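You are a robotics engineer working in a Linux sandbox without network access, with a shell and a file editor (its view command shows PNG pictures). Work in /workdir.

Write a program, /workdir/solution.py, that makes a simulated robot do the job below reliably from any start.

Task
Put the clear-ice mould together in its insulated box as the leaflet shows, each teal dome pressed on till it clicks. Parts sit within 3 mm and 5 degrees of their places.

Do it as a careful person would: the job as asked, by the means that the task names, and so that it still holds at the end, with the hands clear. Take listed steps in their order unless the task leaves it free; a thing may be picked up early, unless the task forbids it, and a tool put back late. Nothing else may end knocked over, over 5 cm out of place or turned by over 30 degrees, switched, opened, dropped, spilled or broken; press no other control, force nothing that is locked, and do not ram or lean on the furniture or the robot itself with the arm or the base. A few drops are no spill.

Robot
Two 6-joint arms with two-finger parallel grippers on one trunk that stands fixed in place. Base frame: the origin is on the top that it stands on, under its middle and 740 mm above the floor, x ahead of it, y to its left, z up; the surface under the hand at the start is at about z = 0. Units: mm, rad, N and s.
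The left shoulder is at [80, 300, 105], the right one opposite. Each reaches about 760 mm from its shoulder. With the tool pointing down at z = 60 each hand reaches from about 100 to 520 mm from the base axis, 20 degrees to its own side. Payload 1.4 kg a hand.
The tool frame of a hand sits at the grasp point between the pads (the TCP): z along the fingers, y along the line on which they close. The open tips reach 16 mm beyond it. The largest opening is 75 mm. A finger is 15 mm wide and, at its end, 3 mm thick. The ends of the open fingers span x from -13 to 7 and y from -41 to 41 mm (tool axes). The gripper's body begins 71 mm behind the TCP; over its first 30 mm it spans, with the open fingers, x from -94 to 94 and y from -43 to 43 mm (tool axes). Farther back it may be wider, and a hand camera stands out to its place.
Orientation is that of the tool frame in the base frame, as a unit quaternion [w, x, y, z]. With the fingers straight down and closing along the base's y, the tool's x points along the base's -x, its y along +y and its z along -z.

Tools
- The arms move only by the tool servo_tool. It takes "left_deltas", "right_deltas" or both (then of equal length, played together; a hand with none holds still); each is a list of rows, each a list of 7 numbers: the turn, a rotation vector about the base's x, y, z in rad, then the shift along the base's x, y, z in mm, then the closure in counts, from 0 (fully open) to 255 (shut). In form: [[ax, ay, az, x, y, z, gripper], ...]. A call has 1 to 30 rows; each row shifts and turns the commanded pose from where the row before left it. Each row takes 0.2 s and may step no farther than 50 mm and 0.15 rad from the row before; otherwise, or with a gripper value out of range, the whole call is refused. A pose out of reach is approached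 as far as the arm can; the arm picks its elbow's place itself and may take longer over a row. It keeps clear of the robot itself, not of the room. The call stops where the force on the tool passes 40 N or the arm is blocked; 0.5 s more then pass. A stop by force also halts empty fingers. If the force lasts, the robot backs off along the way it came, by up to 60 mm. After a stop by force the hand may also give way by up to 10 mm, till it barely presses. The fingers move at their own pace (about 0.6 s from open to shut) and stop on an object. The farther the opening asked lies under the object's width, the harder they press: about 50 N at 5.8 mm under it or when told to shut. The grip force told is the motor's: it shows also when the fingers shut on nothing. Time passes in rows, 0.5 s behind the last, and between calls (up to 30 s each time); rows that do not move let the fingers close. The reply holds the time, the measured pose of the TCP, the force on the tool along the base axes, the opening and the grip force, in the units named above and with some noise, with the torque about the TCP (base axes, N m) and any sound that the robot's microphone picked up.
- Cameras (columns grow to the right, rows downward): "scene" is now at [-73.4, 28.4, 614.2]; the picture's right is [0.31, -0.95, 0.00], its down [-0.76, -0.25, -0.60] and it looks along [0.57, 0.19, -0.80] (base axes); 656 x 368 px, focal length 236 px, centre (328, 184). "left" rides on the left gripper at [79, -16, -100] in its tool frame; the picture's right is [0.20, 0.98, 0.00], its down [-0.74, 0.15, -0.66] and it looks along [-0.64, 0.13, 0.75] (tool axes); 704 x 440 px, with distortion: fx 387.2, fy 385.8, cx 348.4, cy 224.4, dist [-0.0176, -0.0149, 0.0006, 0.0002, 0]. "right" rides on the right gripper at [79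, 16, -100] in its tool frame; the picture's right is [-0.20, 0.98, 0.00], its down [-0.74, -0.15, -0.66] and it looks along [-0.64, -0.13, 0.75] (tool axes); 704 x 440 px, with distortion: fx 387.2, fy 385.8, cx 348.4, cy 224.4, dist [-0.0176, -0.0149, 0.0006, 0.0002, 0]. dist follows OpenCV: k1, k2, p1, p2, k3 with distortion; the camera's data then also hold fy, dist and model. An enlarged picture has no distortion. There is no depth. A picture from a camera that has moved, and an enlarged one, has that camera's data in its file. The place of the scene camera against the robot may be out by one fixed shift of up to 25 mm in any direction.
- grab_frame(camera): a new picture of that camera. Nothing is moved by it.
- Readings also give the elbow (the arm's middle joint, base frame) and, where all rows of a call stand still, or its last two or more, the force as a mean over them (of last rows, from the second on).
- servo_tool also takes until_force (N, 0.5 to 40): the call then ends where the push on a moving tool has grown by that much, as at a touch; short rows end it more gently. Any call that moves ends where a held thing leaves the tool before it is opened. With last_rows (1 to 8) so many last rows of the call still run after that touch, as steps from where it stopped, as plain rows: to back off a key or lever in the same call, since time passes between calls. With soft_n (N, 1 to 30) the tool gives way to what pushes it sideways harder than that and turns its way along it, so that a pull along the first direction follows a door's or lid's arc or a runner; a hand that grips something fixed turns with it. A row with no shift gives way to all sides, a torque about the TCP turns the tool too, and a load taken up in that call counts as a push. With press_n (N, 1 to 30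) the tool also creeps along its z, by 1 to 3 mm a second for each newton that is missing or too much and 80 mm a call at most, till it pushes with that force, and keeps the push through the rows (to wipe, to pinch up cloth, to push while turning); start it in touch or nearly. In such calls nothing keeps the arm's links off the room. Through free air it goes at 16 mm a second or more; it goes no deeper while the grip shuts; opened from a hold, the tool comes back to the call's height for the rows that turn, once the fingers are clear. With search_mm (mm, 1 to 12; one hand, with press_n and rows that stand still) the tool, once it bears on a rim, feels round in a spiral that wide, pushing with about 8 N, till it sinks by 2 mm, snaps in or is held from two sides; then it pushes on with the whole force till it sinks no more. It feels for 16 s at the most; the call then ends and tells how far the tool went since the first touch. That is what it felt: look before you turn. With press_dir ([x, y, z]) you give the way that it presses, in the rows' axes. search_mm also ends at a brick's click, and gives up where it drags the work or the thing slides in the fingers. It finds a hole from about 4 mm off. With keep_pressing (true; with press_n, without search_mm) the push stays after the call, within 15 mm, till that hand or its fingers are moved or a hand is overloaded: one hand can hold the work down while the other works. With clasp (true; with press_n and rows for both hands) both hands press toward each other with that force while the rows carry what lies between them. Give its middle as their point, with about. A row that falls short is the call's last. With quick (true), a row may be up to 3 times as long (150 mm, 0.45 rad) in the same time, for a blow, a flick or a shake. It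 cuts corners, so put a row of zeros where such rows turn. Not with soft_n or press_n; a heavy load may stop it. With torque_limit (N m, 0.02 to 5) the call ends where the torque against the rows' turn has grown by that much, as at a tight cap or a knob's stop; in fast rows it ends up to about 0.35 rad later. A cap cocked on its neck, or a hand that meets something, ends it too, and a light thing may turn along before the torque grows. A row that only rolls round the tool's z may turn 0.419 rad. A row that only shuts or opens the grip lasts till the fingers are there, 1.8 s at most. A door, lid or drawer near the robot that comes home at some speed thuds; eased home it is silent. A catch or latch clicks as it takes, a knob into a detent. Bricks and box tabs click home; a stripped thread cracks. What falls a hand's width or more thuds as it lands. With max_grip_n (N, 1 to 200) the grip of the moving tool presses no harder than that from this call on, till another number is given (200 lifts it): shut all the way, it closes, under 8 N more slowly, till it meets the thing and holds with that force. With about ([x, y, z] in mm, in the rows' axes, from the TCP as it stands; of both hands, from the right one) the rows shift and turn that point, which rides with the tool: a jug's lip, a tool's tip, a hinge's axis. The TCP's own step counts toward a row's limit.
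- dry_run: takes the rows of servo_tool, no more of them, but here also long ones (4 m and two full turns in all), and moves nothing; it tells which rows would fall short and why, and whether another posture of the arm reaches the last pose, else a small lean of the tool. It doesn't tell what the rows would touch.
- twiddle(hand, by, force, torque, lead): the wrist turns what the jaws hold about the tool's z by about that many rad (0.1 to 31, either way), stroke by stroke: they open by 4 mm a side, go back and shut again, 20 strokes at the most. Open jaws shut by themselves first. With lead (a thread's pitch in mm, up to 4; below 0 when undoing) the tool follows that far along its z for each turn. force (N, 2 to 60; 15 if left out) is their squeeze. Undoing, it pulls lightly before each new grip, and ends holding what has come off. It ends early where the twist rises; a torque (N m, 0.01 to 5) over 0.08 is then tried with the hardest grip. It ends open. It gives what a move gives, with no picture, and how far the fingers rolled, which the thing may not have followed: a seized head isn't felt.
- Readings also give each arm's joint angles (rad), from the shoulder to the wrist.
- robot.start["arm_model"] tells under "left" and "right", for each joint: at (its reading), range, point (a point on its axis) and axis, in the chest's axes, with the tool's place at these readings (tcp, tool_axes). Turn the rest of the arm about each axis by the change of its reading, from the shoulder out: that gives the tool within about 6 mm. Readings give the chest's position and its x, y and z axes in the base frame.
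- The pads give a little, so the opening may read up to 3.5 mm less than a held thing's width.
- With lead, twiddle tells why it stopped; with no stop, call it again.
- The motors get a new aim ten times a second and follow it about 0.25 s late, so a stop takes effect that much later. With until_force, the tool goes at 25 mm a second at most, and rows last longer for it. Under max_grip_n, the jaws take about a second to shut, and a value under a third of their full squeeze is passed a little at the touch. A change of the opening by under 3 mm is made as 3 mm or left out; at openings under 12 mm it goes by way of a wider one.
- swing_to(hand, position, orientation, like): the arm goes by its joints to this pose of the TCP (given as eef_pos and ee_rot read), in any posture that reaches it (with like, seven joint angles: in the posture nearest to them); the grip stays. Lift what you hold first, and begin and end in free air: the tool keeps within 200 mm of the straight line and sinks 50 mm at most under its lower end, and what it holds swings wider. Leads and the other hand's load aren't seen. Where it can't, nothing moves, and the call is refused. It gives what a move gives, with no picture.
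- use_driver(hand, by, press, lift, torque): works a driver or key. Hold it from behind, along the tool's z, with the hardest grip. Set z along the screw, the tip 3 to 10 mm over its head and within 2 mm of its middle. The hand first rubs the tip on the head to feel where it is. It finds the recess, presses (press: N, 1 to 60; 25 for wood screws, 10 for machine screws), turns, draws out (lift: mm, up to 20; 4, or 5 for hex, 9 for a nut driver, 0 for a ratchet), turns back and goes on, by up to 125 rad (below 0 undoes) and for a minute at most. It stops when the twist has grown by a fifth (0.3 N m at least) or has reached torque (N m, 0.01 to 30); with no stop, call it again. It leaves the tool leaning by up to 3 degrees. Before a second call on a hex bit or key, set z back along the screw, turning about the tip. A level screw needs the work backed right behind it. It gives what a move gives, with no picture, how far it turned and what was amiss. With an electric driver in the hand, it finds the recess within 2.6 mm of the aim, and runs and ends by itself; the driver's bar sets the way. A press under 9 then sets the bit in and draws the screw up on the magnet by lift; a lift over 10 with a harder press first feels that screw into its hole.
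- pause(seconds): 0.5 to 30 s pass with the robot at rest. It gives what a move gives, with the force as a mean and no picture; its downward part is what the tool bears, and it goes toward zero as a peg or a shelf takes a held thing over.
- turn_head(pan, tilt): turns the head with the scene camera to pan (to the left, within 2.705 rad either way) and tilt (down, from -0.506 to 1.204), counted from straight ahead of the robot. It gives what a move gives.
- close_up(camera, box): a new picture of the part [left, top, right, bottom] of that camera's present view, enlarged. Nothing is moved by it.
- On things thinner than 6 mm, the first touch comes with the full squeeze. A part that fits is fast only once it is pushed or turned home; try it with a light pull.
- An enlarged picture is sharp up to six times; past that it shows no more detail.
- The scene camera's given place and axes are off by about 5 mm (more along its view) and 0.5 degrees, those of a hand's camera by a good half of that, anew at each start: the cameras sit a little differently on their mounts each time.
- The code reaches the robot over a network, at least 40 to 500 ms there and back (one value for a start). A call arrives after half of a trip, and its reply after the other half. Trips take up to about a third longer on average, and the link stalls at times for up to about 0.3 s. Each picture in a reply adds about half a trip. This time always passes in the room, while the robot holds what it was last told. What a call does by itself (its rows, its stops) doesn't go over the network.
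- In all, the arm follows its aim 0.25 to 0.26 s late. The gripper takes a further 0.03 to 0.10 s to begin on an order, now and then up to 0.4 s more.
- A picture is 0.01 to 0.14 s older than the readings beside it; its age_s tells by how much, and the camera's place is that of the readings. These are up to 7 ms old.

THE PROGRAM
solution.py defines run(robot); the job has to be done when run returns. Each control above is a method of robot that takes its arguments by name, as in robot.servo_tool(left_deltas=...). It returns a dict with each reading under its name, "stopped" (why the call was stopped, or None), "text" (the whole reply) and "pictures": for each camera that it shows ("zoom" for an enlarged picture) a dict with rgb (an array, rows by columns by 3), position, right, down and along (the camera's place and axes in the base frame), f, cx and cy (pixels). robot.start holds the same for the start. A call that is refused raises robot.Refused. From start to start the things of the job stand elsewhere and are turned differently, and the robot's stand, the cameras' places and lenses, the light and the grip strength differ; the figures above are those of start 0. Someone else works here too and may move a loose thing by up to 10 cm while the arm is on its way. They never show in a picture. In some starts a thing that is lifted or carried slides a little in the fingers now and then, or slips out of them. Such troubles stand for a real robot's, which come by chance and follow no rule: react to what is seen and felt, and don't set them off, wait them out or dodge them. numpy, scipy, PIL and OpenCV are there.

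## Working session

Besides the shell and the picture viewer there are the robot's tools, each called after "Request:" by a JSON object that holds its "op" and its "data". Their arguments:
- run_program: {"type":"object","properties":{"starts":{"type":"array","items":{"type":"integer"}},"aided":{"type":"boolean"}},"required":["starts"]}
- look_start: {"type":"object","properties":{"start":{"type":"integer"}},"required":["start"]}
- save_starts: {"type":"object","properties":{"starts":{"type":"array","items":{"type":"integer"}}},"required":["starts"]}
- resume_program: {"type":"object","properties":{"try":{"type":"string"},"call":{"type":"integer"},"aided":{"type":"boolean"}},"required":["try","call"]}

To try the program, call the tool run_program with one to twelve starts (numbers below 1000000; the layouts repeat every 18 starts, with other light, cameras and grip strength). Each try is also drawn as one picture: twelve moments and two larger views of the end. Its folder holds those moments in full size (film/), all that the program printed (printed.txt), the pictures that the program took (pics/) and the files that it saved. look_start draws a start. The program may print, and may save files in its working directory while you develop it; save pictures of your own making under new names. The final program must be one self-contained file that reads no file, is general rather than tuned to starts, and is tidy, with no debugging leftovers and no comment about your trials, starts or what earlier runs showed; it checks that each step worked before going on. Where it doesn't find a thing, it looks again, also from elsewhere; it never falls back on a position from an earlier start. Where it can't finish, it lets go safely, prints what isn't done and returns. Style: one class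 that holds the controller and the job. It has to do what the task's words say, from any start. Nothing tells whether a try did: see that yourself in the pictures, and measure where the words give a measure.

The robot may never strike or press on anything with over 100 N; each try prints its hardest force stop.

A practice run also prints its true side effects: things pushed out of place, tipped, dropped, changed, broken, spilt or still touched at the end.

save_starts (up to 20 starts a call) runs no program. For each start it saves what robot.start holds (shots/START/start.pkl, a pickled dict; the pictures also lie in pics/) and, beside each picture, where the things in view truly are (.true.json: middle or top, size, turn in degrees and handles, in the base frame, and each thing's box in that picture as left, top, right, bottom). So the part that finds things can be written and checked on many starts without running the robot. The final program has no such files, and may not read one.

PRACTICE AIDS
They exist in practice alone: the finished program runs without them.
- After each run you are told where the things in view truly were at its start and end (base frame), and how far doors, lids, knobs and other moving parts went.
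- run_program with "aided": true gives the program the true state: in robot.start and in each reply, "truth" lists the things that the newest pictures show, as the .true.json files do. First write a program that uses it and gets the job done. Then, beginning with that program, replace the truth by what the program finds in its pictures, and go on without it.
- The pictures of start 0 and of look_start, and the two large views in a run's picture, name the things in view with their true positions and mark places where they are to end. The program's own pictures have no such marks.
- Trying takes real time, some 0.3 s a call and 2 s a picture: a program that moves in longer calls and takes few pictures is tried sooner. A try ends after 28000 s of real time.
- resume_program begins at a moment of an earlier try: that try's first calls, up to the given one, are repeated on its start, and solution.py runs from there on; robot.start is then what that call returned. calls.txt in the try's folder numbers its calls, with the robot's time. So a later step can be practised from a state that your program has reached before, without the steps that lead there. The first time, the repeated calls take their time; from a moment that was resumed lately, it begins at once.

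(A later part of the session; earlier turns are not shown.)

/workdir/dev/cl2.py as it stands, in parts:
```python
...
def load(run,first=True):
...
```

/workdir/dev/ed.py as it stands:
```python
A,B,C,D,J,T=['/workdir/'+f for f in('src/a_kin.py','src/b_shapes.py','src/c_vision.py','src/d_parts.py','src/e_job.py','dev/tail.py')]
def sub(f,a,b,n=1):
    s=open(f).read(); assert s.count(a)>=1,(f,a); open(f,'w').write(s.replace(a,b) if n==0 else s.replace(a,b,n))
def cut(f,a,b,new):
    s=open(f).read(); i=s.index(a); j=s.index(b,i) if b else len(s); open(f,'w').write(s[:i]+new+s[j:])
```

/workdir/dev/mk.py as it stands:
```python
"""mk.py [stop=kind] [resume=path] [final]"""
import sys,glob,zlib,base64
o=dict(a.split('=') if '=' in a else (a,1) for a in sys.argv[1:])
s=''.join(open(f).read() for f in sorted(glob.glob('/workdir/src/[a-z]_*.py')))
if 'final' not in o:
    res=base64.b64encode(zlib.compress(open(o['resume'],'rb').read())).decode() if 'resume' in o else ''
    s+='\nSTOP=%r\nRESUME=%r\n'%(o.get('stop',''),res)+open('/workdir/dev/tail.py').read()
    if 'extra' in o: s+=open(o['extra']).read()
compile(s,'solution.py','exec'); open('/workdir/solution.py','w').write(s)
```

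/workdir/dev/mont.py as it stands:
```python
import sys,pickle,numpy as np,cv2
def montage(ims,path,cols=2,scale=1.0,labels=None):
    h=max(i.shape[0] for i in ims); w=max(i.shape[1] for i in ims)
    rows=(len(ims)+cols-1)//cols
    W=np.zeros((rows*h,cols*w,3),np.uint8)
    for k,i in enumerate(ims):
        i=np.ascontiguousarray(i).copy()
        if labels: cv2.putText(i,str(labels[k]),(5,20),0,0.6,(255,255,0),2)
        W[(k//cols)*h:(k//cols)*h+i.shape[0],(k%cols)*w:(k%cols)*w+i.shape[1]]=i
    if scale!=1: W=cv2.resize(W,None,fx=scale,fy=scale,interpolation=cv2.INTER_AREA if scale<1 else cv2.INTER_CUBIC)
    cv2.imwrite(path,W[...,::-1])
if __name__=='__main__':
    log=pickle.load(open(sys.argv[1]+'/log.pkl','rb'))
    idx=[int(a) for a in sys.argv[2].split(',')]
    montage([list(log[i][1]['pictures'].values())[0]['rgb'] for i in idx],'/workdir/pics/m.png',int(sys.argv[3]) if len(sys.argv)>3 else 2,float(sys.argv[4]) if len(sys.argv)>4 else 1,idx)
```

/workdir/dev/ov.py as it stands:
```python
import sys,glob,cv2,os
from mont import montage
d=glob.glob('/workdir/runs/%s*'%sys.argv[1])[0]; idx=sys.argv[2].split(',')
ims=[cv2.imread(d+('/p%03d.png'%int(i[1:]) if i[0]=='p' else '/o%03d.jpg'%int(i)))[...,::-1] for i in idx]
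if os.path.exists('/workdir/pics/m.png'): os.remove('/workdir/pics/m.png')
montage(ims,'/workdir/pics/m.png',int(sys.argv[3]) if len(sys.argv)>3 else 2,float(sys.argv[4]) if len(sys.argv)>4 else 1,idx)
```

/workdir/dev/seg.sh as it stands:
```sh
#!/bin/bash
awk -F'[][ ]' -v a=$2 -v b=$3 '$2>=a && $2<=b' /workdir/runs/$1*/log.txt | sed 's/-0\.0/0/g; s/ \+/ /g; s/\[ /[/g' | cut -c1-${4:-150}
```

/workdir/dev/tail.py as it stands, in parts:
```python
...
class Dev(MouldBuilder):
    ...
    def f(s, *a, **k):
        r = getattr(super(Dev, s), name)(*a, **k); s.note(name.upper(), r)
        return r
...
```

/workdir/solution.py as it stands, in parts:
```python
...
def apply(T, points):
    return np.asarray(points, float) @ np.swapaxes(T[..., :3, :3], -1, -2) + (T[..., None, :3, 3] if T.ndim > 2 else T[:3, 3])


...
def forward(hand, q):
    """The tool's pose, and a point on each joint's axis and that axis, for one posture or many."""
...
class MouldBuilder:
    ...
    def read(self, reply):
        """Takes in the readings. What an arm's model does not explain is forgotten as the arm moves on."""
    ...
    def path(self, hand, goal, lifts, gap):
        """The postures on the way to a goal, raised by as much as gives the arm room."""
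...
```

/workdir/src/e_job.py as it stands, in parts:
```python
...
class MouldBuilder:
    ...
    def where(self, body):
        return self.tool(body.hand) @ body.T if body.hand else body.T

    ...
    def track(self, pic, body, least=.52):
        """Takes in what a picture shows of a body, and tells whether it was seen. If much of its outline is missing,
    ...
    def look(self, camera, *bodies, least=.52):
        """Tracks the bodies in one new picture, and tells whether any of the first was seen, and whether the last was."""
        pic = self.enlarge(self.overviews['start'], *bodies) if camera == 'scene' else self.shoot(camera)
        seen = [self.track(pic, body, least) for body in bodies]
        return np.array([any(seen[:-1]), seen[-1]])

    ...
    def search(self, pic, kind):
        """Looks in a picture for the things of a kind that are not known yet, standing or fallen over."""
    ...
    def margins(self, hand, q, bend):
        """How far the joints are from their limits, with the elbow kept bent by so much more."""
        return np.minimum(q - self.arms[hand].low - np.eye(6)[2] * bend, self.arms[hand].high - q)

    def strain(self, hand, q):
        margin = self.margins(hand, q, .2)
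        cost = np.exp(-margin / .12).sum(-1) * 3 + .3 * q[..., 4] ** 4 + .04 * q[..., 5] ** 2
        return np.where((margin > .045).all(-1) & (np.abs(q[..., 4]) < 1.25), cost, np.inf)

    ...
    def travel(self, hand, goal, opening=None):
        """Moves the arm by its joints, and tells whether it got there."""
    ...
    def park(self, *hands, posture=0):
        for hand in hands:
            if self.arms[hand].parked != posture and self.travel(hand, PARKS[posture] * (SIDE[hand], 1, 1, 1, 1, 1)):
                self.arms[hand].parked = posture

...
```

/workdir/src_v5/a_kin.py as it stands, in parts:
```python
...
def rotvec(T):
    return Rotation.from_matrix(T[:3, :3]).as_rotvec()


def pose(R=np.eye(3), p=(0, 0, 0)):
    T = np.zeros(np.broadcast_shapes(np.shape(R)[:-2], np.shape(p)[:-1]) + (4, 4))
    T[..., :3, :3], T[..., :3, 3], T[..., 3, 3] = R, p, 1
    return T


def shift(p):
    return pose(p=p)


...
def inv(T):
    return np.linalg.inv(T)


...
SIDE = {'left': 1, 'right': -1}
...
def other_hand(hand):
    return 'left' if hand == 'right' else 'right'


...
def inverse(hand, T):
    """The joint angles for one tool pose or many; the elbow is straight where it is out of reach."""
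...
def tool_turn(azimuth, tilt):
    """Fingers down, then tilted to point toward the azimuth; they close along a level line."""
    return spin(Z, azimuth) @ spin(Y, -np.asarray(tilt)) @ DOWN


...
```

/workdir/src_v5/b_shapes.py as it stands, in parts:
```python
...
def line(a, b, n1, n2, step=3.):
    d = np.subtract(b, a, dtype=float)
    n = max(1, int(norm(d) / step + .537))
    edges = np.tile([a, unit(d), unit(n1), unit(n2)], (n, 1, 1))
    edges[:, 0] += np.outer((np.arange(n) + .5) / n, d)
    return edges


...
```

```bash
cd /workdir; dev/seg.sh 019_start45 391 452 150 | grep -v "o[0-9][0-9][0-9] .* \(box\|long\)"
```

```text
[391 663] move l 20 z 190.7 e [-1.6 -0.1 0. ] eq [4 -4 3 0 2 -7] F [1 0 1] gap 67.3 
[391 663] PLAN dome left tilt 30 grip [0. 0. 11.] cost 2.7 (245.0 -235.0 0|-0.1 0 0.0) -> (404.9 230.7 87.7|0.0 0.0 89.9)
[392 663] o117 scene deck OK 0.99 278 of 280 u2 1.9 d [-0.1 0.1 0. ] [-0.6 -0.7 0.1] (404.8 152.6 72.7|-0.1 0.1 89.9)
[392 663] o117 scene cup OK 0.77 119 of 165 u2 1.0 d [0.4 0. -0. ] [-0.2 -0.4 -0.1] (405.3 230.5 59.5|0.3 0.1 89.9)
[394 673] move l 34 z 91.4 e [0.1 -4.1 3.5] eq [-2 1 -9 -10 -2 -3] F [-1 4 -1] gap 75.0 
[395 673] o118 left dome OK 0.96 98 of 108 u2 2.6 d [-0.3 0.1 -0. ] [-1.2 -0.7 2. ] (244.1 -235.1 0.1|-0.1 0 0.0)
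[396 676] move l 6 z 48.0 e [-0.6 1.2 -0.4] eq [-2 -2 3 3 6 1] F [1 0 1] gap 75.0 
[397 676] o119 left dome OK 0.98 127 of 133 u2 0.6 d [-0.1 0.1 -0. ] [-0.4 0.4 0.6] (243.8 -234.4 0.2|-0.1 0.0 0.0)
[398 678] move l 4 z 21.9 e [-0.3 0.9 0.9] eq [-1 -7 10 -3 1 -4] F [1 -1 1] gap 75.0 
[399 679] move l 1 z 20.6 e [1.1 0.4 -1.6] eq [2 3 0 -1 0 2] F [0 0 1] gap 75.0 
[400 681] grip 0 gap 58.5 dz 0
[400 681] TAKE_HOLD True
[401 683] move l 4 (243.8 -233.8 15.7|-0.1 -0.1 0) e [-0.1 0.9 -2.8] eq [1 -3 16 -10 0 1] F [0 3 -1] gap 58.5 
[402 685] move l 4 (245.1 -216.9 65.9|-0.1 -0.3 0.1) e [0.5 -0.2 -1.8] eq [0 -1 10 -9 4 2] F [-1 0 -1] gap 58.5 
[403 690] move l 22 (399.8 234.8 117.3|-0.9 -1.2 41.8) e [-2.1 -0.2 -2. ] eq [-3 -3 9 0 5 -1] F [0 0 0] gap 58.5 
[404 690] o120 left deck OK 0.93 136 of 146 u2 1.1 d [-0.1 -0. -0. ] [-0.1 0.3 0.2] (404.7 152.5 72.8|-0.1 0.1 89.9)
[404 690] o120 left cup OK 0.68/0.72 83 of 128 u2 2.5 d [-0. -0.2 0. ] [-0.3 0.2 0.1] (404.9 230.4 59.8|0.3 -0.1 89.9)
[404 690] o120 left dome held FAIL 0.46/0.45 57 of 125 u2 0.8 d [-0.5 0.2 -0. ] [-0.1 -0.7 1.8] 
[405 694] move l 5 (404.8 231.3 100.9|-1.3 -1.3 42.1) e [-0.7 -0.5 0.7] eq [-3 -3 0 3 3 3] F [0 0 0] gap 58.5 
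[406 695] move l 1 (405.2 231.2 101.4|-1.4 -1.3 42.0) e [-0.1 0.7 0.2] eq [0 0 -1 3 4 -3] F [-1 1 -1] gap 58.5 
[407 696] move l 1 (404.9 230.9 101.5|-1.4 -1.3 42.0) e [-0.4 0.3 -0.1] eq [0 0 0 2 2 -1] F [0 0 -1] gap 58.5 
[408 698] move l 1 (404.9 230.9 101.5|-1.4 -1.3 42.0) e [-0.3 0.5 -0.2] eq [0 0 0 2 3 0] F [1 -1 0] gap 58.5 
[409 699] move l 1 (404.9 230.9 101.6|-1.4 -1.3 42.0) e [-0.3 0.5 -0.1] eq [0 0 0 2 3 0] F [1 0 0] gap 58.5 
[410 700] move l 1 (404.9 231.0 101.6|-1.4 -1.3 42.0) e [-0.3 0.6 -0.2] eq [0 0 0 2 3 0] F [0 -1 -1] gap 58.5 
[411 700] o121 left deck OK 0.87 144 of 165 u2 0.6 d [-0. 0. -0.] [0. -0. 0.1] (404.7 152.5 72.8|-0.1 0.1 89.9)
[411 700] o121 left cup FAIL 0.51/0.60 46 of 101 u2 0.7 d [-0.1 -0.1 -0. ] [-0.1 -0.2 -0. ] 
[411 700] o121 left dome held FAIL 0.48/0.46 57 of 123 u2 0.7 d [-0.7 0.1 -0. ] [-0.1 -0.8 1.8] 
[412 703] move l 1 (405.0 230.9 101.3|-1.4 -1.2 42.1) e [-0.2 0.5 -0.2] eq [0 0 0 1 3 -1] F [0 0 0] gap 58.5 
[413 704] move l 1 (404.9 230.7 101.5|-1.4 -1.3 42.0) e [-0.3 0.3 0. ] eq [-1 -1 1 1 3 0] F [1 1 0] gap 58.5 
[414 704] o122 left deck OK 0.87 145 of 167 u2 2.3 d [-0. 0. -0.] [-0.1 0.1 0.1] (404.6 152.5 72.9|-0.1 0.1 89.9)
[414 704] o122 left cup FAIL 0.39/0.58 39 of 103 u2 0.6 d [-0. -0.1 -0. ] [-0.1 -0.1 0. ] 
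[414 704] o122 left dome held FAIL 0.46/0.46 54 of 122 u2 0.8 d [-0.8 0.1 0. ] [-0. -0.8 1.9] 
[415 707] move l 1 (404.9 231.1 110.1|-2.5 -2.2 42.1) e [-0.2 0.9 1.6] eq [2 -3 -3 5 1 1] F [2 1 0] gap 58.5 
[416 707] o123 left deck OK 0.93 143 of 154 u2 1.9 d [-0.1 0. 0. ] [-0.6 -0.5 0.3] (404.6 152.8 72.8|-0.1 0.1 89.9)
[416 707] o123 left cup OK 0.71/0.71 77 of 120 u2 2.6 d [0.1 -0.1 -0. ] [-1.2 -0.8 -0.4] (405.4 229.8 59.5|0.0 0 89.9)
[416 707] o123 left dome held FAIL 0.45/0.42 55 of 122 u2 0.5 d [-0.8 0.2 -0. ] [-0.1 -0.7 1.9] 
[417 710] move l 1 (405.1 230.7 102.6|-1.6 -1.4 42.1) e [-0.5 0.7 -0.1] eq [0 -2 2 0 4 -1] F [0 0 0] gap 58.5 
[418 711] move l 1 (405.0 230.7 99.6|-1.2 -1.0 42.1) e [-0.5 0.7 -1.4] eq [0 2 1 2 4 -1] F [-1 0 0] gap 58.5 
[419 712] move l 1 (405.2 229.4 100.4|-1.5 -0.8 41.9) e [-0.1 0.6 0.4] eq [3 0 -2 3 -3 0] F [1 0 0] gap 58.5 
[420 712] o124 left deck OK 0.90 136 of 151 u2 0.8 d [-0. 0. -0.] [-0.1 -0.1 0.1] (404.7 152.7 72.9|-0.1 0.1 89.9)
[420 712] o124 left cup OK 0.60/0.62 51 of 97 u2 0.5 d [-0. 0. -0.] [-0.2 -0.2 -0.1] (405.5 229.6 59.4|0 0.0 89.9)
[420 712] o124 left dome held FAIL 0.45/0.44 57 of 124 u2 0.5 d [-0.6 0.2 -0. ] [-0.1 -0.8 1.8] 
[421 715] move l 1 (405.5 229.6 100.8|-1.6 -0.9 42.0) e [-0.1 0.2 0.1] eq [2 0 0 0 -2 1] F [0 0 0] gap 58.5 
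[422 715] o125 left deck OK 0.93 150 of 162 u2 0.7 d [-0. 0. 0.] [-0. -0.1 0.1] (404.7 152.7 72.9|-0.1 0.1 89.9)
[422 715] o125 left cup OK 0.65/0.66 56 of 97 u2 0.3 d [-0. 0. -0.] [-0.1 -0.1 -0. ] (405.6 229.5 59.4|0 0.1 89.9)
[422 715] o125 left dome held FAIL 0.46/0.47 56 of 123 u2 0.4 d [-0.6 0.2 -0. ] [-0.1 -1. 1.6] 
[423 718] move l 1 (406.0 230.3 108.2|-2.3 -2.2 42.0) e [0.1 0. 0.4] eq [-1 1 -3 3 3 -1] F [1 0 0] gap 58.5 
[424 718] o126 left deck OK 0.92 131 of 143 u2 2.3 d [-0.1 0. 0. ] [-0.7 -0.5 0.4] (404.4 152.6 72.9|0 0.0 89.9)
[424 718] o126 left cup OK 0.68/0.68 69 of 114 u2 2.5 d [0.1 -0. -0. ] [-1.2 -0.8 -0.3] (405.3 229.6 59.6|0.0 0 89.9)
[424 718] o126 left dome held FAIL 0.47/0.45 59 of 123 u2 0.3 d [-0.7 0.2 -0. ] [-0.1 -0.8 1.8] 
[425 721] move l 1 (406.3 230.4 102.4|-1.7 -1.5 42.0) e [0.5 1. 0.1] eq [2 -2 3 -4 3 -2] F [-1 0 0] gap 58.5 
[426 722] move l 1 (404.7 230.3 102.2|-1.5 -1.3 42.0) e [-1. 0.5 -0.3] eq [-1 0 -1 6 4 -1] F [0 0 -1] gap 58.5 
[427 723] move l 1 (404.9 229.8 102.4|-1.6 -1.2 41.9) e [-0.5 0.1 -0.2] eq [0 0 0 2 0 0] F [0 0 0] gap 58.5 
[428 724] move l 1 (405.0 229.6 102.4|-1.6 -1.2 41.9) e [-0.4 0.1 -0.2] eq [0 0 0 2 1 0] F [0 0 0] gap 58.5 
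[429 724] o127 left deck OK 0.89 141 of 159 u2 0.2 d [-0. 0. -0.] [-0.1 -0.1 0. ] (404.6 152.5 72.9|-0.1 0.1 89.9)
[429 724] o127 left cup OK 0.63/0.62 55 of 101 u2 0.5 d [-0. 0. -0.] [-0.2 -0.2 -0.2] (405.5 229.4 59.5|0 0.0 89.9)
[429 724] o127 left dome held FAIL 0.46/0.45 54 of 122 u2 0.4 d [-0.9 0.2 -0. ] [-0.1 -0.8 1.9] 
[430 727] move l 1 (404.9 229.8 99.7|-1.3 -0.9 41.9) e [-0.5 0.9 -1.1] eq [2 2 0 3 1 0] F [-1 0 0] gap 58.5 
[431 728] move l 1 (405.0 229.6 100.1|-1.3 -0.9 41.9) e [-0.6 0.1 0. ] eq [-1 -1 0 3 2 0] F [0 0 -1] gap 58.5 
[432 729] move l 1 (407.8 229.6 101.2|-1.8 -1.4 41.9) e [2. 0.4 1. ] eq [2 -1 0 -8 1 0] F [0 0 -1] gap 58.5 
[433 730] move l 1 (405.7 229.8 100.7|-1.5 -1.1 41.9) e [-0.3 0.4 -0.1] eq [0 0 -1 3 2 -2] F [0 0 0] gap 58.5 
[434 730] o128 left deck OK 0.87 139 of 159 u2 0.5 d [-0. 0. 0.] [0.1 0. 0.1] (404.6 152.5 72.9|-0.1 0.1 89.9)
[434 730] o128 left cup OK 0.63/0.64 54 of 98 u2 0.1 d [-0. 0. -0.] [-0.1 -0.1 -0.1] (405.5 229.4 59.5|0 0.0 89.9)
[434 730] o128 left dome held FAIL 0.45/0.44 53 of 123 u2 0.3 d [-0.9 0.1 -0. ] [-0.1 -0.8 1.9] 
[435 733] move l 1 (405.8 230.1 107.6|-2.1 -2.1 42.0) e [0. -0.1 -0.3] eq [-2 3 -4 4 4 -1] F [2 1 0] gap 58.5 
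[435 733] PUT False
[436 739] move l 23 (247.8 -235.5 32.7|-2.5 -1.5 -0.2) e [2.1 -4.1 1.8] eq [-1 -3 6 -25 6 -3] F [-1 2 -1] gap 58.5 
[437 739] o129 left dome held OK 0.77 89 of 124 u2 0.3 d [-0.6 0.3 -0.1] [-0.1 -0.8 1.9] (247.7 -236.2 34.6|-3.1 -1.2 -0.3)
[438 741] move l 1 (246.2 -234.9 18.1|-1.6 -0.1 -0.1) e [1.2 -0.8 1.3] eq [1 1 -5 -1 4 2] F [-1 1 0] gap 58.5 
[439 742] move l 1 (243.8 -233.7 11.5|-1.0 0.9 -0.2) e [-0.7 1.7 -2.4] eq [1 3 0 7 -2 0] F [-1 2 0] gap 58.5 
[440 743] move l 1 (244.7 -236.0 13.1|-1.5 0.6 -0.2) e [0.3 0.1 0.7] eq [0 -1 -1 2 4 1] F [-2 3 -1] gap 58.5 
[441 743] o130 left dome held OK 0.83 97 of 123 u2 0.1 d [-0.1 -0. 0. ] [-0. 0. 0.] (244.7 -235.9 13.1|-1.6 0.6 -0.2)
[442 746] move l 5 (243.5 -234.3 1.6|-0.5 1.1 -0.3) e [-0.6 -0.6 2.3] eq [-1 -4 0 0 -2 0] F [-2 3 2] gap 58.5 
[443 747] move l 2 (244.0 -235.7 2.9|-0.5 -0.1 -0.1) e [0.2 -1. 2.8] eq [0 -1 -8 4 0 0] F [2 -3 1] gap 58.5 
[444 748] move l 1 (243.7 -235.2 1.1|-0.4 0.1 -0.1) e [0.1 -0. 2.1] eq [1 -6 5 -3 -3 0] F [0 3 2] gap 58.5 
[444 748] LOWER True
[444 748] PUT True
[445 749] move l 1 z 20.3 e [0.5 0. 0.6] eq [1 -1 0 0 0 0] F [0 2 -1] gap 58.5 
[446 750] grip 67 gap 67.5 dz 0.1
[447 752] move l 4 z 41.3 e [-0.1 0.3 -2.3] eq [0 -6 20 -17 1 3] F [0 0 0] gap 67.5 
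[448 754] move l 4 z 89.0 e [0.1 -0.7 1. ] eq [-1 0 -2 -1 0 -8] F [-1 0 -1] gap 67.5 
[448 754] LET_GO None
[450 762] move l 34 z 191.9 e [0. 0.9 1.5] eq [-1 -2 -4 -1 3 0] F [-1 0 0] gap 67.5 
[450 762] PLAN dome left tilt 30 grip [0. 0. 11.] cost 3.8 (243.7 -235.2 1.1|-0.4 0.1 -0.1) -> (404.3 231.4 87.6|0.0 0.0 89.9)
[451 762] o131 scene deck OK 0.99 278 of 280 u2 2.1 d [-0.1 0.1 0.1] [-0.6 -0.8 0.1] (404.8 152.5 72.7|-0.1 0.1 90.0)
[451 762] o131 scene cup OK 0.77 120 of 165 u2 1.0 d [0.4 0. -0. ] [-0.2 -0.4 -0.1] (405.3 230.4 59.5|0.3 0.1 89.9)
```

```bash
cd /workdir/dev; python3 ov.py 019_start45 120,p120,129,132 2 1.0; grep -n "dome held" ../runs/019_start45/log.txt | tail -4 | cut -c1-140; cat ../runs/01[89]*/log.txt | grep " held " | grep -v fingers | awk '{k=$5; for(i=5;i<=NF;i++) if($i=="OK"||$i=="FAIL"||$i=="WIDE"){r=$i; split($(i+1),a,"/"); s=a[1]; break}; c=($4=="scene")?"scene":"hand"; printf "%s %s %.1f\n", k, c, int(s*10)/10}' | sort | uniq -c | awk '{printf "%s %s %s:%s  ", $2,$3,$4,$1} END{print ""}'
```

```text
768:[441 743]   o130 left dome held OK 0.83 97 of 123 u2 0.1 d [-0.1 -0.   0. ] [-0.  0.  0.] (244.7 -235.9 13.1|-1.6 0.6 -0.2)
801:[466 794]   o134 left dome held OK 0.90 100 of 120 u2 0.8 d [-0.2 -0.5  0.2] [ 0.1 -0.2  0.8] (401.7 227.0 120.5|-0.9 0.7 125.8)
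807:[469 799]   o135 left dome held OK 0.72/0.69 80 of 119 u2 0.1 d [-0.1 -0.1  0. ] [-0.  0.  0.] (405.1 230.4 100.2|-1.2 1.1 125.6)
812:[471 802]   o136 left dome held OK 0.72/0.71 80 of 119 u2 0.1 d [-0.1 -0.   0. ] [ 0. -0. -0.] (405.2 230.3 100.3|-1.3 1.1 125.6)
cup hand 0.4:1  cup hand 0.5:19  cup hand 0.6:83  cup hand 0.7:48  cup hand 0.8:21  cup hand 0.9:4  deck hand 0.7:30  deck hand 0.8:29  deck scene 0.9:46  dome hand 0.2:2  dome hand 0.3:6  dome hand 0.4:21  dome hand 0.5:10  dome hand 0.6:48  dome hand 0.7:123  dome hand 0.8:102  dome hand 0.9:29  long hand 0.7:11  long hand 0.8:29  long hand 0.9:98  long hand 1.0:22  long scene 0.7:5  long scene 0.8:49  long scene 0.9:38  short hand 0.6:9  short hand 0.7:67  short hand 0.8:54  short scene 0.0:80  short scene 0.7:3  short scene 0.8:6  short scene 0.9:3  stopped hand 0.7:2  stopped hand 0.8:2  vent hand 0.5:3  vent hand 0.6:4  vent hand 0.7:89  vent hand 0.8:94  vent hand 0.9:14  vent hand 1.0:5  
```

View /workdir/pics/m.png

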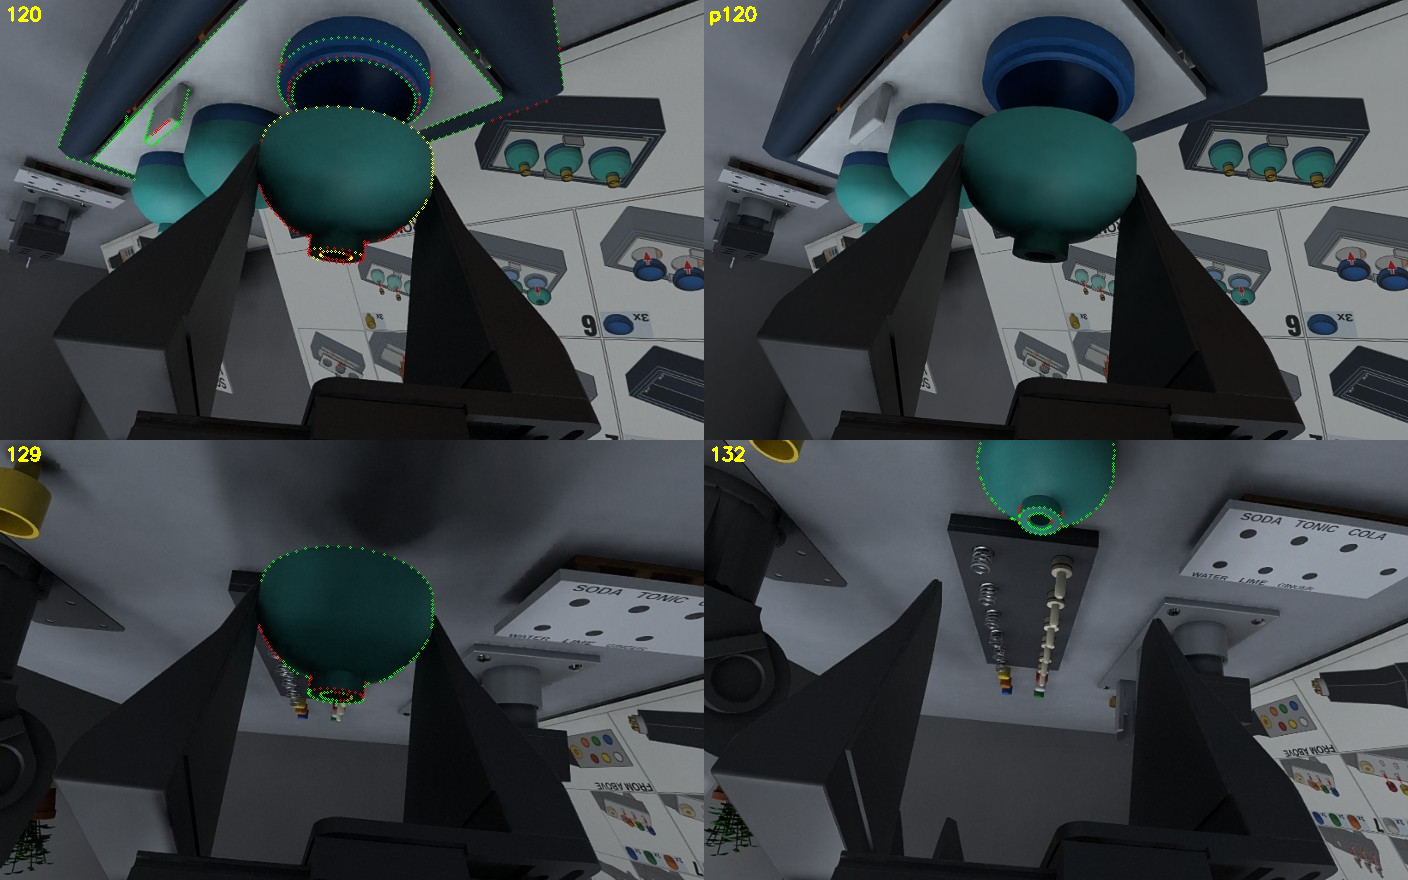

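```bash
cd /workdir; grep "held FAIL" runs/01[89]*/log.txt | grep -v "scene" | awk '{print $1, $3, $5, $8}' | sed 's/runs.//; s/.log.txt:/ /' | awk '{printf "%s %s %s; ", $1,$3,$5}'; echo; grep -h "robot's body\|would meet" runs/019*/calls.txt runs/019*/log.txt | cut -c1-260 | sort | uniq -c | head; dev/seg.sh 019_start23 264 278 190 | grep -v "o[0-9][0-9][0-9]"
```

```text
018_start10 o088 0.48/0.48; 018_start10 o108 0.51/0.47; 018_start8 o118 0.51/0.50; 018_start9 o141 0.51/0.55; 018_start9 o142 0.51/0.52; 019_start20 o119 0.51/0.50; 019_start20 o121 0.46/0.49; 019_start20 o122 0.49/0.48; 019_start23 o072 0.51/0.50; 019_start23 o073 0.51/0.52; 019_start23 o075 0.52/0.54; 019_start23 o081 0.52/0.52; 019_start33 o148 0.41/0.37; 019_start33 o149 0.40/0.45; 019_start33 o150 0.41/0.42; 019_start33 o151 0.41/0.45; 019_start33 o152 0.34/0.37; 019_start33 o153 0.36/0.46; 019_start33 o154 0.43/0.43; 019_start33 o155 0.36/0.39; 019_start33 o156 0.44/0.38; 019_start33 o157 0.36/0.41; 019_start33 o158 0.42/0.50; 019_start33 o159 0.37/0.34; 019_start33 o160 0.45/0.43; 019_start33 o161 0.36/0.37; 019_start33 o162 0.40/0.40; 019_start45 o120 0.46/0.45; 019_start45 o121 0.48/0.46; 019_start45 o122 0.46/0.46; 019_start45 o123 0.45/0.42; 019_start45 o124 0.45/0.44; 019_start45 o125 0.46/0.47; 019_start45 o126 0.47/0.45; 019_start45 o127 0.46/0.45; 019_start45 o128 0.45/0.44; 
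      1 [270 445]   !! servo_tool None left hand out of reach, approached as far as the arm can: row 4 (row 4: the arm would meet the robot's body; short by 7.0 mm and 0.0 rad)
      1 [271 446]   !! servo_tool None left hand out of reach, approached as far as the arm can: row 1 (row 1: the arm would meet the robot's body; short by 12.0 mm and 0.052 rad)
      1 [272 447]   !! servo_tool None left hand out of reach, approached as far as the arm can: row 1 (row 1: the arm would meet the robot's body; short by 12.0 mm and 0.052 rad)
      1 [273 448]   !! servo_tool None left hand out of reach, approached as far as the arm can: row 1 (row 1: the arm would meet the robot's body; short by 10.0 mm and 0.052 rad)
      1 [274 449]   !! servo_tool None left hand out of reach, approached as far as the arm can: row 1 (row 1: the arm would meet the robot's body; short by 11.0 mm and 0.052 rad)
      1 [468 752]   !! servo_tool None left hand out of reach, approached as far as the arm can: row 2 (row 2: the arm would meet the robot's body; short by 5.0 mm and 0.0 rad)
      1 [469 753]   !! servo_tool None left hand out of reach, approached as far as the arm can: row 1 (row 1: the arm would meet the robot's body; short by 15.0 mm and 0.017 rad)
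      1 [470 754]   !! servo_tool None left hand out of reach, approached as far as the arm can: row 1 (row 1: the arm would meet the robot's body; short by 17.0 mm and 0.035 rad)
      1 [471 755]   !! servo_tool None left hand out of reach, approached as far as the arm can: row 1 (row 1: the arm would meet the robot's body; short by 18.0 mm and 0.052 rad)
      1 [472 756]   !! servo_tool None left hand out of reach, approached as far as the arm can: row 1 (row 1: the arm would meet the robot's body; short by 18.0 mm and 0.052 rad)
[264 433] SEATED True (0.1 0.1 -0.3|0.5)
[264 433] PLAN cup left tilt 18 grip [0. 0. 25.5] cost 3.6 (57.0 -140.9 -0.5|0.1 0.1 0.0) -> (465.9 72.6 59.8|0.0 0.1 89.5)
[266 441] move l 27 z 105.6 e [0.1 2.5 0.7] eq [-1 -2 -2 13 6 0] F [0 2 0] gap 74.9 
[268 444] move l 6 z 63.8 e [0.8 -0.6 0.4] eq [2 2 -5 2 -1 -2] F [0 0 1] gap 74.9 
[270 445] !! servo_tool None left hand out of reach, approached as far as the arm can: row 4 (row 4: the arm would meet the robot's body; short by 7.0 mm and 0.0 rad)
[270 445] move l 4 z 42.8 e [2.1 -0.7 6.9] eq [5 0 -27 28 -1 -9] F [1 0 1] gap 74.9 
[271 446] !! servo_tool None left hand out of reach, approached as far as the arm can: row 1 (row 1: the arm would meet the robot's body; short by 12.0 mm and 0.052 rad)
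[271 446] move l 1 z 42.7 e [1.7 -1.7 4.6] eq [0 -13 0 -5 10 2] F [0 1 0] gap 74.9 
[272 447] !! servo_tool None left hand out of reach, approached as far as the arm can: row 1 (row 1: the arm would meet the robot's body; short by 12.0 mm and 0.052 rad)
[272 447] move l 1 z 42.6 e [1.6 -1.7 4.5] eq [0 -13 0 -6 9 1] F [0 0 0] gap 74.9 
[273 448] !! servo_tool None left hand out of reach, approached as far as the arm can: row 1 (row 1: the arm would meet the robot's body; short by 10.0 mm and 0.052 rad)
[273 448] move l 1 z 41.4 e [1.5 -1.4 3.4] eq [0 -13 5 -10 9 0] F [0 0 0] gap 74.9 
[274 449] !! servo_tool None left hand out of reach, approached as far as the arm can: row 1 (row 1: the arm would meet the robot's body; short by 11.0 mm and 0.052 rad)
[274 449] move l 1 z 40.7 e [1.5 -1. 2.9] eq [0 -11 3 -7 9 0] F [1 0 1] gap 74.9 
[275 452] grip 0 gap 57.1 dz -1.5
[275 452] TAKE_HOLD True
[276 453] move l 4 (55.7 -135.7 6.1|2.0 0.4 0.4) e [-1.3 4.1 -10.3] eq [-1 12 21 -6 1 6] F [0 0 -1] gap 57.1 
[277 455] move l 5 (62.3 -134.3 59.0|2.0 0.5 0.2) e [-3.4 3.4 -8.1] eq [-6 4 26 -6 0 12] F [0 0 -2] gap 57.1 
```

```bash
cd /workdir/dev; cat lib.py | head -40; python3 mk.py; cat > g1.py <<'E'
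import sys,pickle,glob,numpy as np
sys.path.insert(0,'/workdir')
exec(open('/workdir/solution.py').read().split('# ======== dev')[0])
np.set_printoptions(precision=2,suppress=True,linewidth=200)
for run,ns in (('019_start23',(268,270,274)),('019_start27',(466,468,472)),('019_start45',(529,533))):
    for m in pickle.load(open(f'/workdir/runs/{run}/moves.pkl','rb')):
        if m['n'] in ns:
            T,P,A=forward(m['hand'],m['q']); print(run,m['n'],m['q'],'elbow',P[2].round(),'w',P[3].round(),P[4].round(),'tcp',T[:3,3].round(), 'cam',apply(T,[(90,-16,-100)]).round())
E
python3 g1.py
```

```text
import sys,pickle,time,inspect,json,glob,os
for _f in sorted(glob.glob('/workdir/src/[a-z]_*.py')): exec(compile(open(_f).read(),_f,'exec'),globals())
from mont import montage
np.set_printoptions(precision=2,suppress=True,linewidth=180)
def draw(pic,traces,scale=1):
    im=cv2.resize(pic.rgb,None,fx=scale,fy=scale,interpolation=cv2.INTER_CUBIC)
    for t in traces:
        for p,h in zip(t.uv,getattr(t,'hit',np.zeros(len(t.uv),bool))):
            cv2.circle(im,tuple(np.round((p+.5)*scale-.5).astype(int).tolist()),1,(0,255,0) if h else (255,0,0),-1 if scale>1 else 1)
    return im
def defaults(fn): return {k:float(v.default) for k,v in inspect.signature(fn).parameters.items() if v.default is not inspect._empty}
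def bundle(obs,poses,build,par,free,iters=(5,4,3,2.5,2.5),pri=(.03,10)):
    """obs: (pic,key,cover) ; poses[key]: world in camera; build(par)->[(shape,T)]"""
    keys=sorted(poses); n=len(free)
    for reach in iters:
        base=build(par); pert=[build({**par,k:par[k]+1e-3}) for k in free]
        H=np.diag(np.r_[np.full(n,.25),np.tile([pri[0]**-2]*3+[pri[1]**-2]*3,len(keys))]); g=np.zeros(len(H)); out=[]
        for pic,key,cover in obs:
            W=poses[key]; trs=[]
            for j,(sh,T) in enumerate(base):
                t=trace(pic,sh,W@T,list(cover)+[e for jj,(s2,T2) in enumerate(base) if jj!=j for e in moved(W@T2,s2.solids)])
                if not len(t.uv): continue
                gain=max(1,np.sqrt(pic.f[0]/400)); find_edges(pic,t,reach*gain); trs.append(t)
                e,w,Jc=misfit(pic,t,W@T,.25*reach*gain*(reach>3)); Jc=Jc@adjoint(inv(W@T)); Js=np.zeros((len(e),n))
                for a,b in enumerate(pert):
                    s2,T2=b[j]; P2=outline(s2,inv(W@T)[:3,3]).points
                    if len(P2)==len(sh.edges)+2*len(sh.lathe): Js[:,a]=((project(pic,apply(W@T2,P2[t.index]))-t.uv)*t.normal).sum(1)/1e-3
                ix=np.r_[np.arange(n),n+6*keys.index(key)+np.arange(6)]; Jm=np.c_[Js,Jc]
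                H[np.ix_(ix,ix)]+=Jm.T@(w[:,None]*Jm); g[ix]+=Jm.T@(w*e)
            out.append(trs)
        d=-np.linalg.solve(H,g)
        for a,k in enumerate(free): par[k]+=d[a]
        for a,k in enumerate(keys): poses[k]=twist(d[n+6*a:n+6*a+6])@poses[k]
    sd=np.sqrt(np.diag(np.linalg.inv(H)))
    print(' '.join(f'{k}={par[k]:.2f}({sd[a]:.2f})' for a,k in enumerate(free)),'hit',np.array([np.concatenate([t.hit for t in o]).mean() for o in out if o]))
    return out
def restore(run,k,idx=None,start=0):
    d=glob.glob('/workdir/runs/%s*'%run)[0]; f=sorted(glob.glob(d+'/s%03d_%s.pkl'%(k,'*' if idx is None else idx)))[0]
    st,pic,i=pickle.load(open(f,'rb')); j=MouldBuilder(Record(start=pickle.load(open(f'/workdir/shots/{start}/start.pkl','rb'))))
    kinds={k.name:k for k in (BOX,*[x[0] for x in STEPS])}
019_start23 268 [-1.37  0.64 -0.28 -0.39 -0.33  1.47] elbow [ 96. 127. 317.] w [ 146. -119.  290.] [ 147. -121.  216.] tcp [  53. -141.   73.] cam [[   1. -154.  197.]]
019_start23 270 [-1.38  0.65 -0.23 -0.46 -0.33  1.47] elbow [ 95. 123. 315.] w [ 143. -120.  269.] [ 143. -123.  195.] tcp [  50. -142.   52.] cam [[  -3. -155.  176.]]
019_start23 274 [-1.38  0.65 -0.22 -0.47 -0.33  1.48] elbow [ 95. 123. 315.] w [ 142. -120.  267.] [ 143. -122.  193.] tcp [  49. -142.   50.] cam [[  -3. -155.  174.]]
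019_start27 466 [-1.29  0.7  -0.36 -0.85 -0.62 -0.88] elbow [112. 118. 307.] w [ 182. -124.  281.] [ 191. -158.  217.] tcp [ 138. -226.   68.] cam [[ 218. -116.   75.]]
019_start27 468 [-1.3   0.71 -0.34 -0.89 -0.62 -0.87] elbow [112. 115. 305.] w [ 179. -126.  272.] [ 188. -161.  208.] tcp [ 135. -229.   59.] cam [[ 214. -119.   66.]]
019_start27 472 [-1.3   0.71 -0.33 -0.9  -0.62 -0.86] elbow [112. 115. 305.] w [ 179. -126.  270.] [ 188. -161.  206.] tcp [ 135. -229.   57.] cam [[ 214. -119.   64.]]
019_start45 529 [-1.3   0.7  -0.32 -0.9  -0.62 -0.87] elbow [111. 116. 306.] w [ 177. -125.  270.] [ 187. -160.  206.] tcp [ 134. -228.   57.] cam [[ 213. -118.   64.]]
019_start45 533 [-1.3   0.7  -0.32 -0.9  -0.62 -0.87] elbow [111. 116. 306.] w [ 177. -125.  270.] [ 187. -160.  205.] tcp [ 134. -228.   56.] cam [[ 213. -118.   63.]]
```

```bash
cd /workdir; python3 -c "
from PIL import Image
im=Image.open('runs/019_start23/film.png'); print(im.size)
import os; print(sorted(os.listdir('runs/019_start23/film')))
"
```

```text
(1280, 1000)
['00_0s.png', '01_37s.png', '02_66s.png', '03_95s.png', '04_141s.png', '05_201s.png', '06_286s.png', '07_399s.png', '08_555s.png', '09_617s.png', '10_722s.png', '11_808s.png']
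```

```bash
cd /workdir; cat > /tmp/e2.py <<'E'
import sys; sys.path.insert(0,'/workdir/dev')
from ed import *
sub(J,"""        seen = [self.track(pic, body, least) for body in bodies]""","""        seen = [self.track(pic, body, .4 if body.hand else least) for body in bodies]""")
E
python3 /tmp/e2.py; cat > dev/x_guard.py <<'E'

def run(robot):
    j = Dev(robot); j.park('left', 'right'); rng = np.random.default_rng(int(robot.start['left_eef_pos'][0] * 10)); out = []
    for hand in SIDE:
        k = SIDE[hand]; arm = j.arms[hand]
        j.travel(hand, np.array([-.8 * k, .2, -.3, -.3, 0, 0]))
        while len(out) < (260 if k > 0 else 360):
            p = np.array([rng.uniform(-20, 230), k * rng.uniform(-330, 200), 20.])
            T = pose(tool_turn(rng.uniform(0, 2 * np.pi), np.radians(rng.uniform(-30, 50))), p)
            Ts = np.array([shift(h * Z) @ T for h in np.arange(200, -1, -10.)])
            q = inverse(hand, Ts)
            if not np.isfinite(j.strain(hand, q[[8, -1]])).all() or (j.margins(hand, q, .1) < 0).any(): continue
            q0 = inverse(hand, arm.command); path = forward(hand, q0 + np.linspace(0, 1, 9)[1:-1, None] * (q[0] - q0))[0]
            rows, last = [], arm.command
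            for U in [*path, *Ts]:
                rows.append([*rotvec(U @ inv(last)).tolist(), *(U[:3, 3] - last[:3, 3]).tolist(), 0]); last = U
            try: r = robot.dry_run(**{hand + '_deltas': rows})['text']
            except robot.Refused as e: r = 'REFUSED ' + str(e)
            out.append((hand, q, j.arms[other_hand(hand)].q, r))
        j.park(hand)
    pickle.dump(out, open('guard.pkl', 'wb'))
E
python3 dev/mk.py extra=dev/x_guard.py
```

```text
(no output)
```

Request:
{"op": "run_program", "data": {"starts": [0]}}

```text
start 0: the program ran to its end; ended at 70 s after 368 calls; force stops 0; side effects: none; picture: runs/020_start0/film.png
truly, at the start (base frame, mm): long baffle middle [446.0, 334.0, 34.0], turned 172.0 degrees; short baffle middle [371.0, 272.0, 34.0], turned 172.0 degrees; long baffle middle [441.0, 298.0, 34.0], turned 172.0 degrees; short baffle middle [502.0, 254.0, 34.0], turned 172.0 degrees; mould deck middle [304.0, 56.0, 13.0], turned -89.0 degrees; lower ball mould middle [337.0, -136.0, 16.0], turned 0.0 degrees; overflow vent middle [145.0, -160.0, 13.0], turned 54.0 degrees; lower ball mould middle [173.0, 48.0, 16.0], turned -159.0 degrees; overflow vent middle [185.0, -234.0, 13.0], turned 180.0 degrees; lower ball mould middle [445.0, -143.0, 16.0], turned 111.0 degrees; overflow vent middle [472.0, -284.0, 13.0], turned -4.0 degrees; upper ball mould middle [538.0, -138.0, 18.0], turned 170.0 degrees; upper ball mould middle [400.0, -240.0, 18.0], turned 100.0 degrees; upper ball mould middle [611.0, -265.0, 18.0], turned -143.0 degrees; baffle holder middle [441.0, 298.0, 10.0], turned -98.0 degrees; button plate middle [440.0, -365.0, 17.0], turned 0.0 degrees
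truly, at the end (base frame, mm): long baffle middle [446.0, 334.0, 34.0], turned 172.0 degrees; short baffle middle [371.0, 272.0, 34.0], turned 172.0 degrees; long baffle middle [441.0, 298.0, 34.0], turned 172.0 degrees; short baffle middle [502.0, 254.0, 34.0], turned 172.0 degrees; mould deck middle [304.0, 56.0, 13.0], turned -89.0 degrees; lower ball mould middle [337.0, -136.0, 16.0], turned 0.0 degrees; overflow vent middle [145.0, -160.0, 13.0], turned 54.0 degrees; lower ball mould middle [173.0, 48.0, 16.0], turned -159.0 degrees; overflow vent middle [185.0, -234.0, 13.0], turned 180.0 degrees; lower ball mould middle [445.0, -143.0, 16.0], turned 111.0 degrees; overflow vent middle [472.0, -284.0, 13.0], turned -4.0 degrees; upper ball mould middle [538.0, -138.0, 18.0], turned 170.0 degrees; upper ball mould middle [400.0, -240.0, 18.0], turned 100.0 degrees; upper ball mould middle [611.0, -265.0, 18.0], turned -143.0 degrees; valve spring middle [266.0, -493.0, 16.0], turned 90.0 degrees; valve spring middle [266.0, -449.0, 16.0], turned 90.0 degrees
```

```bash
cd /workdir/dev; cat > g2.py <<'E'
import pickle,re,collections
from lib import *
out=pickle.load(open('/workdir/runs/020_start0/guard.pkl','rb'))
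for o in out[:4]: print(o[3][:420].replace('\n',' | ')); print()
c=collections.Counter(w for o in out for w in set(re.findall(r'row \d+: ([^;]*);',o[3]))); print(c)
E
python3 g2.py
```

```text
left hand would fall short: row 18, 19, 20, 21, 22, 23, 24, 25, 26, 27, 28 (row 18: the arm would meet the robot's body; short by 12.0 mm and 0.0 rad; no clear posture reaches the last pose from here; it does with the tool turned by [0.279, 0.367, -0.262] rad about the base axes)

left hand would fall short: row 26, 27, 28 (row 26: the arm would meet the robot's body; short by 6.0 mm and 0.0 rad; no clear posture reaches the last pose from here; it does with the tool turned by [0.14, 0.192, -0.087] rad about the base axes)

left hand would fall short: row 26, 27, 28 (row 26: the arm would meet the robot's body; short by 6.0 mm and 0.0 rad; no clear posture reaches the last pose from here; it does with the tool turned by [-0.157, 0.07, -0.192] rad about the base axes)

every row is in reach

Counter({"the arm would meet the robot's body": 153, 'the arm would meet the other arm': 20})
```

```bash
cd /workdir/dev; cat > g3.py <<'E'
import pickle,re,collections
from lib import *
out=pickle.load(open('/workdir/runs/020_start0/guard.pkl','rb'))
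Q=[];L=[]
for hand,q,qo,r in out:
    m=re.search(r'fall short: row ([\d, ]+) \(row \d+: ([^;]*)',r)
    bad=np.zeros(21,bool)
    if m:
        rows=[int(v) for v in m[1].split(',')]
        if rows[0]<=8: continue
        if 'other' in m[2]: continue
        bad[rows[0]-8:]=True
    k=SIDE[hand]; ql=q*np.array([k,1,1,1,k,k])   # as left arm
    Q.append(ql); L.append(bad)
Q=np.array(Q);L=np.array(L); print(Q.shape,L.any(1).sum())
pickle.dump((Q,L),open('/tmp/guard.pkl','wb'))
import matplotlib; matplotlib.use('Agg'); import matplotlib.pyplot as plt
fig,ax=plt.subplots(1,3,figsize=(16,8))
first=np.where(L.any(1),L.argmax(1),20); T,P,_=forward('left',Q[np.arange(len(Q)),first])
for a,pt,name in zip(ax,(T[:,:3,3],apply(T,[(-44,0,-100)])[:,0],P[:,4]),('tcp','body','wrist')):
    b=L.any(1); s=a.scatter(pt[b,0],pt[b,1],c=pt[b,2],cmap='jet'); a.plot(pt[~b,0],pt[~b,1],'k+'); a.set_title(name); a.set_aspect('equal'); plt.colorbar(s,ax=a); a.grid()
plt.tight_layout(); plt.savefig('/workdir/pics/m.png',dpi=80)
E
python3 g3.py
```

```text
(309, 21, 6) 122Traceback (most recent call last):
  File "/workdir/dev/g3.py", line 17, in <module>
    import matplotlib; matplotlib.use('Agg'); import matplotlib.pyplot as plt
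    ^^^^^^^^^^^^^^^^^
ModuleNotFoundError: No module named 'matplotlib'
```

View /workdir/pics/m.png

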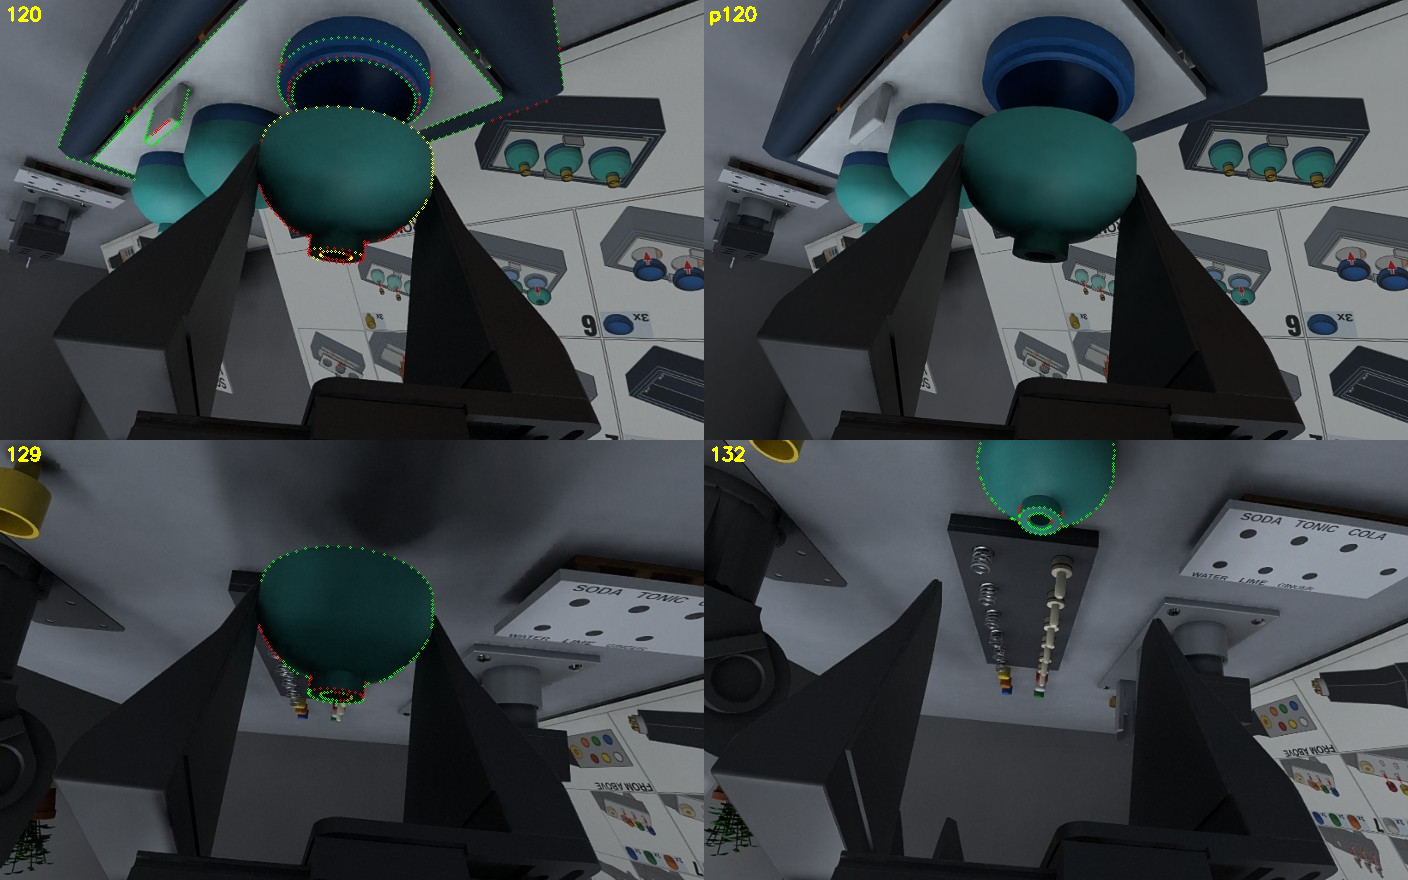

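```bash
cd /workdir/dev; cat > g4.py <<'E'
from lib import *
Q,L=pickle.load(open('/tmp/guard.pkl','rb'))
first=np.where(L.any(1),L.argmax(1),20); T,P,_=forward('left',Q[np.arange(len(Q)),first])
ims=[]
for pt in (T[:,:3,3],apply(T,[(-20,0,-70)])[:,0]):
    im=np.full((720,520,3),255,np.uint8); f=lambda p:(int((p[0]+60)*1.4),int(330-p[1]*1.1))
    for v in range(-300,301,100): cv2.line(im,f((-60,v)),f((310,v)),(200,200,200)); cv2.line(im,f((v,-350)),f((v,300)),(200,200,200))
    for p,b in zip(pt,L.any(1)):
        cv2.putText(im,'%d'%p[2] if b else '.',f(p),0,.4,(0,0,255) if b else (0,120,0),1 if b else 3)
    ims.append(im)
cv2.imwrite('/workdir/pics/m.png',np.hstack(ims))
E
python3 g4.py
```

```text
(no output)
```

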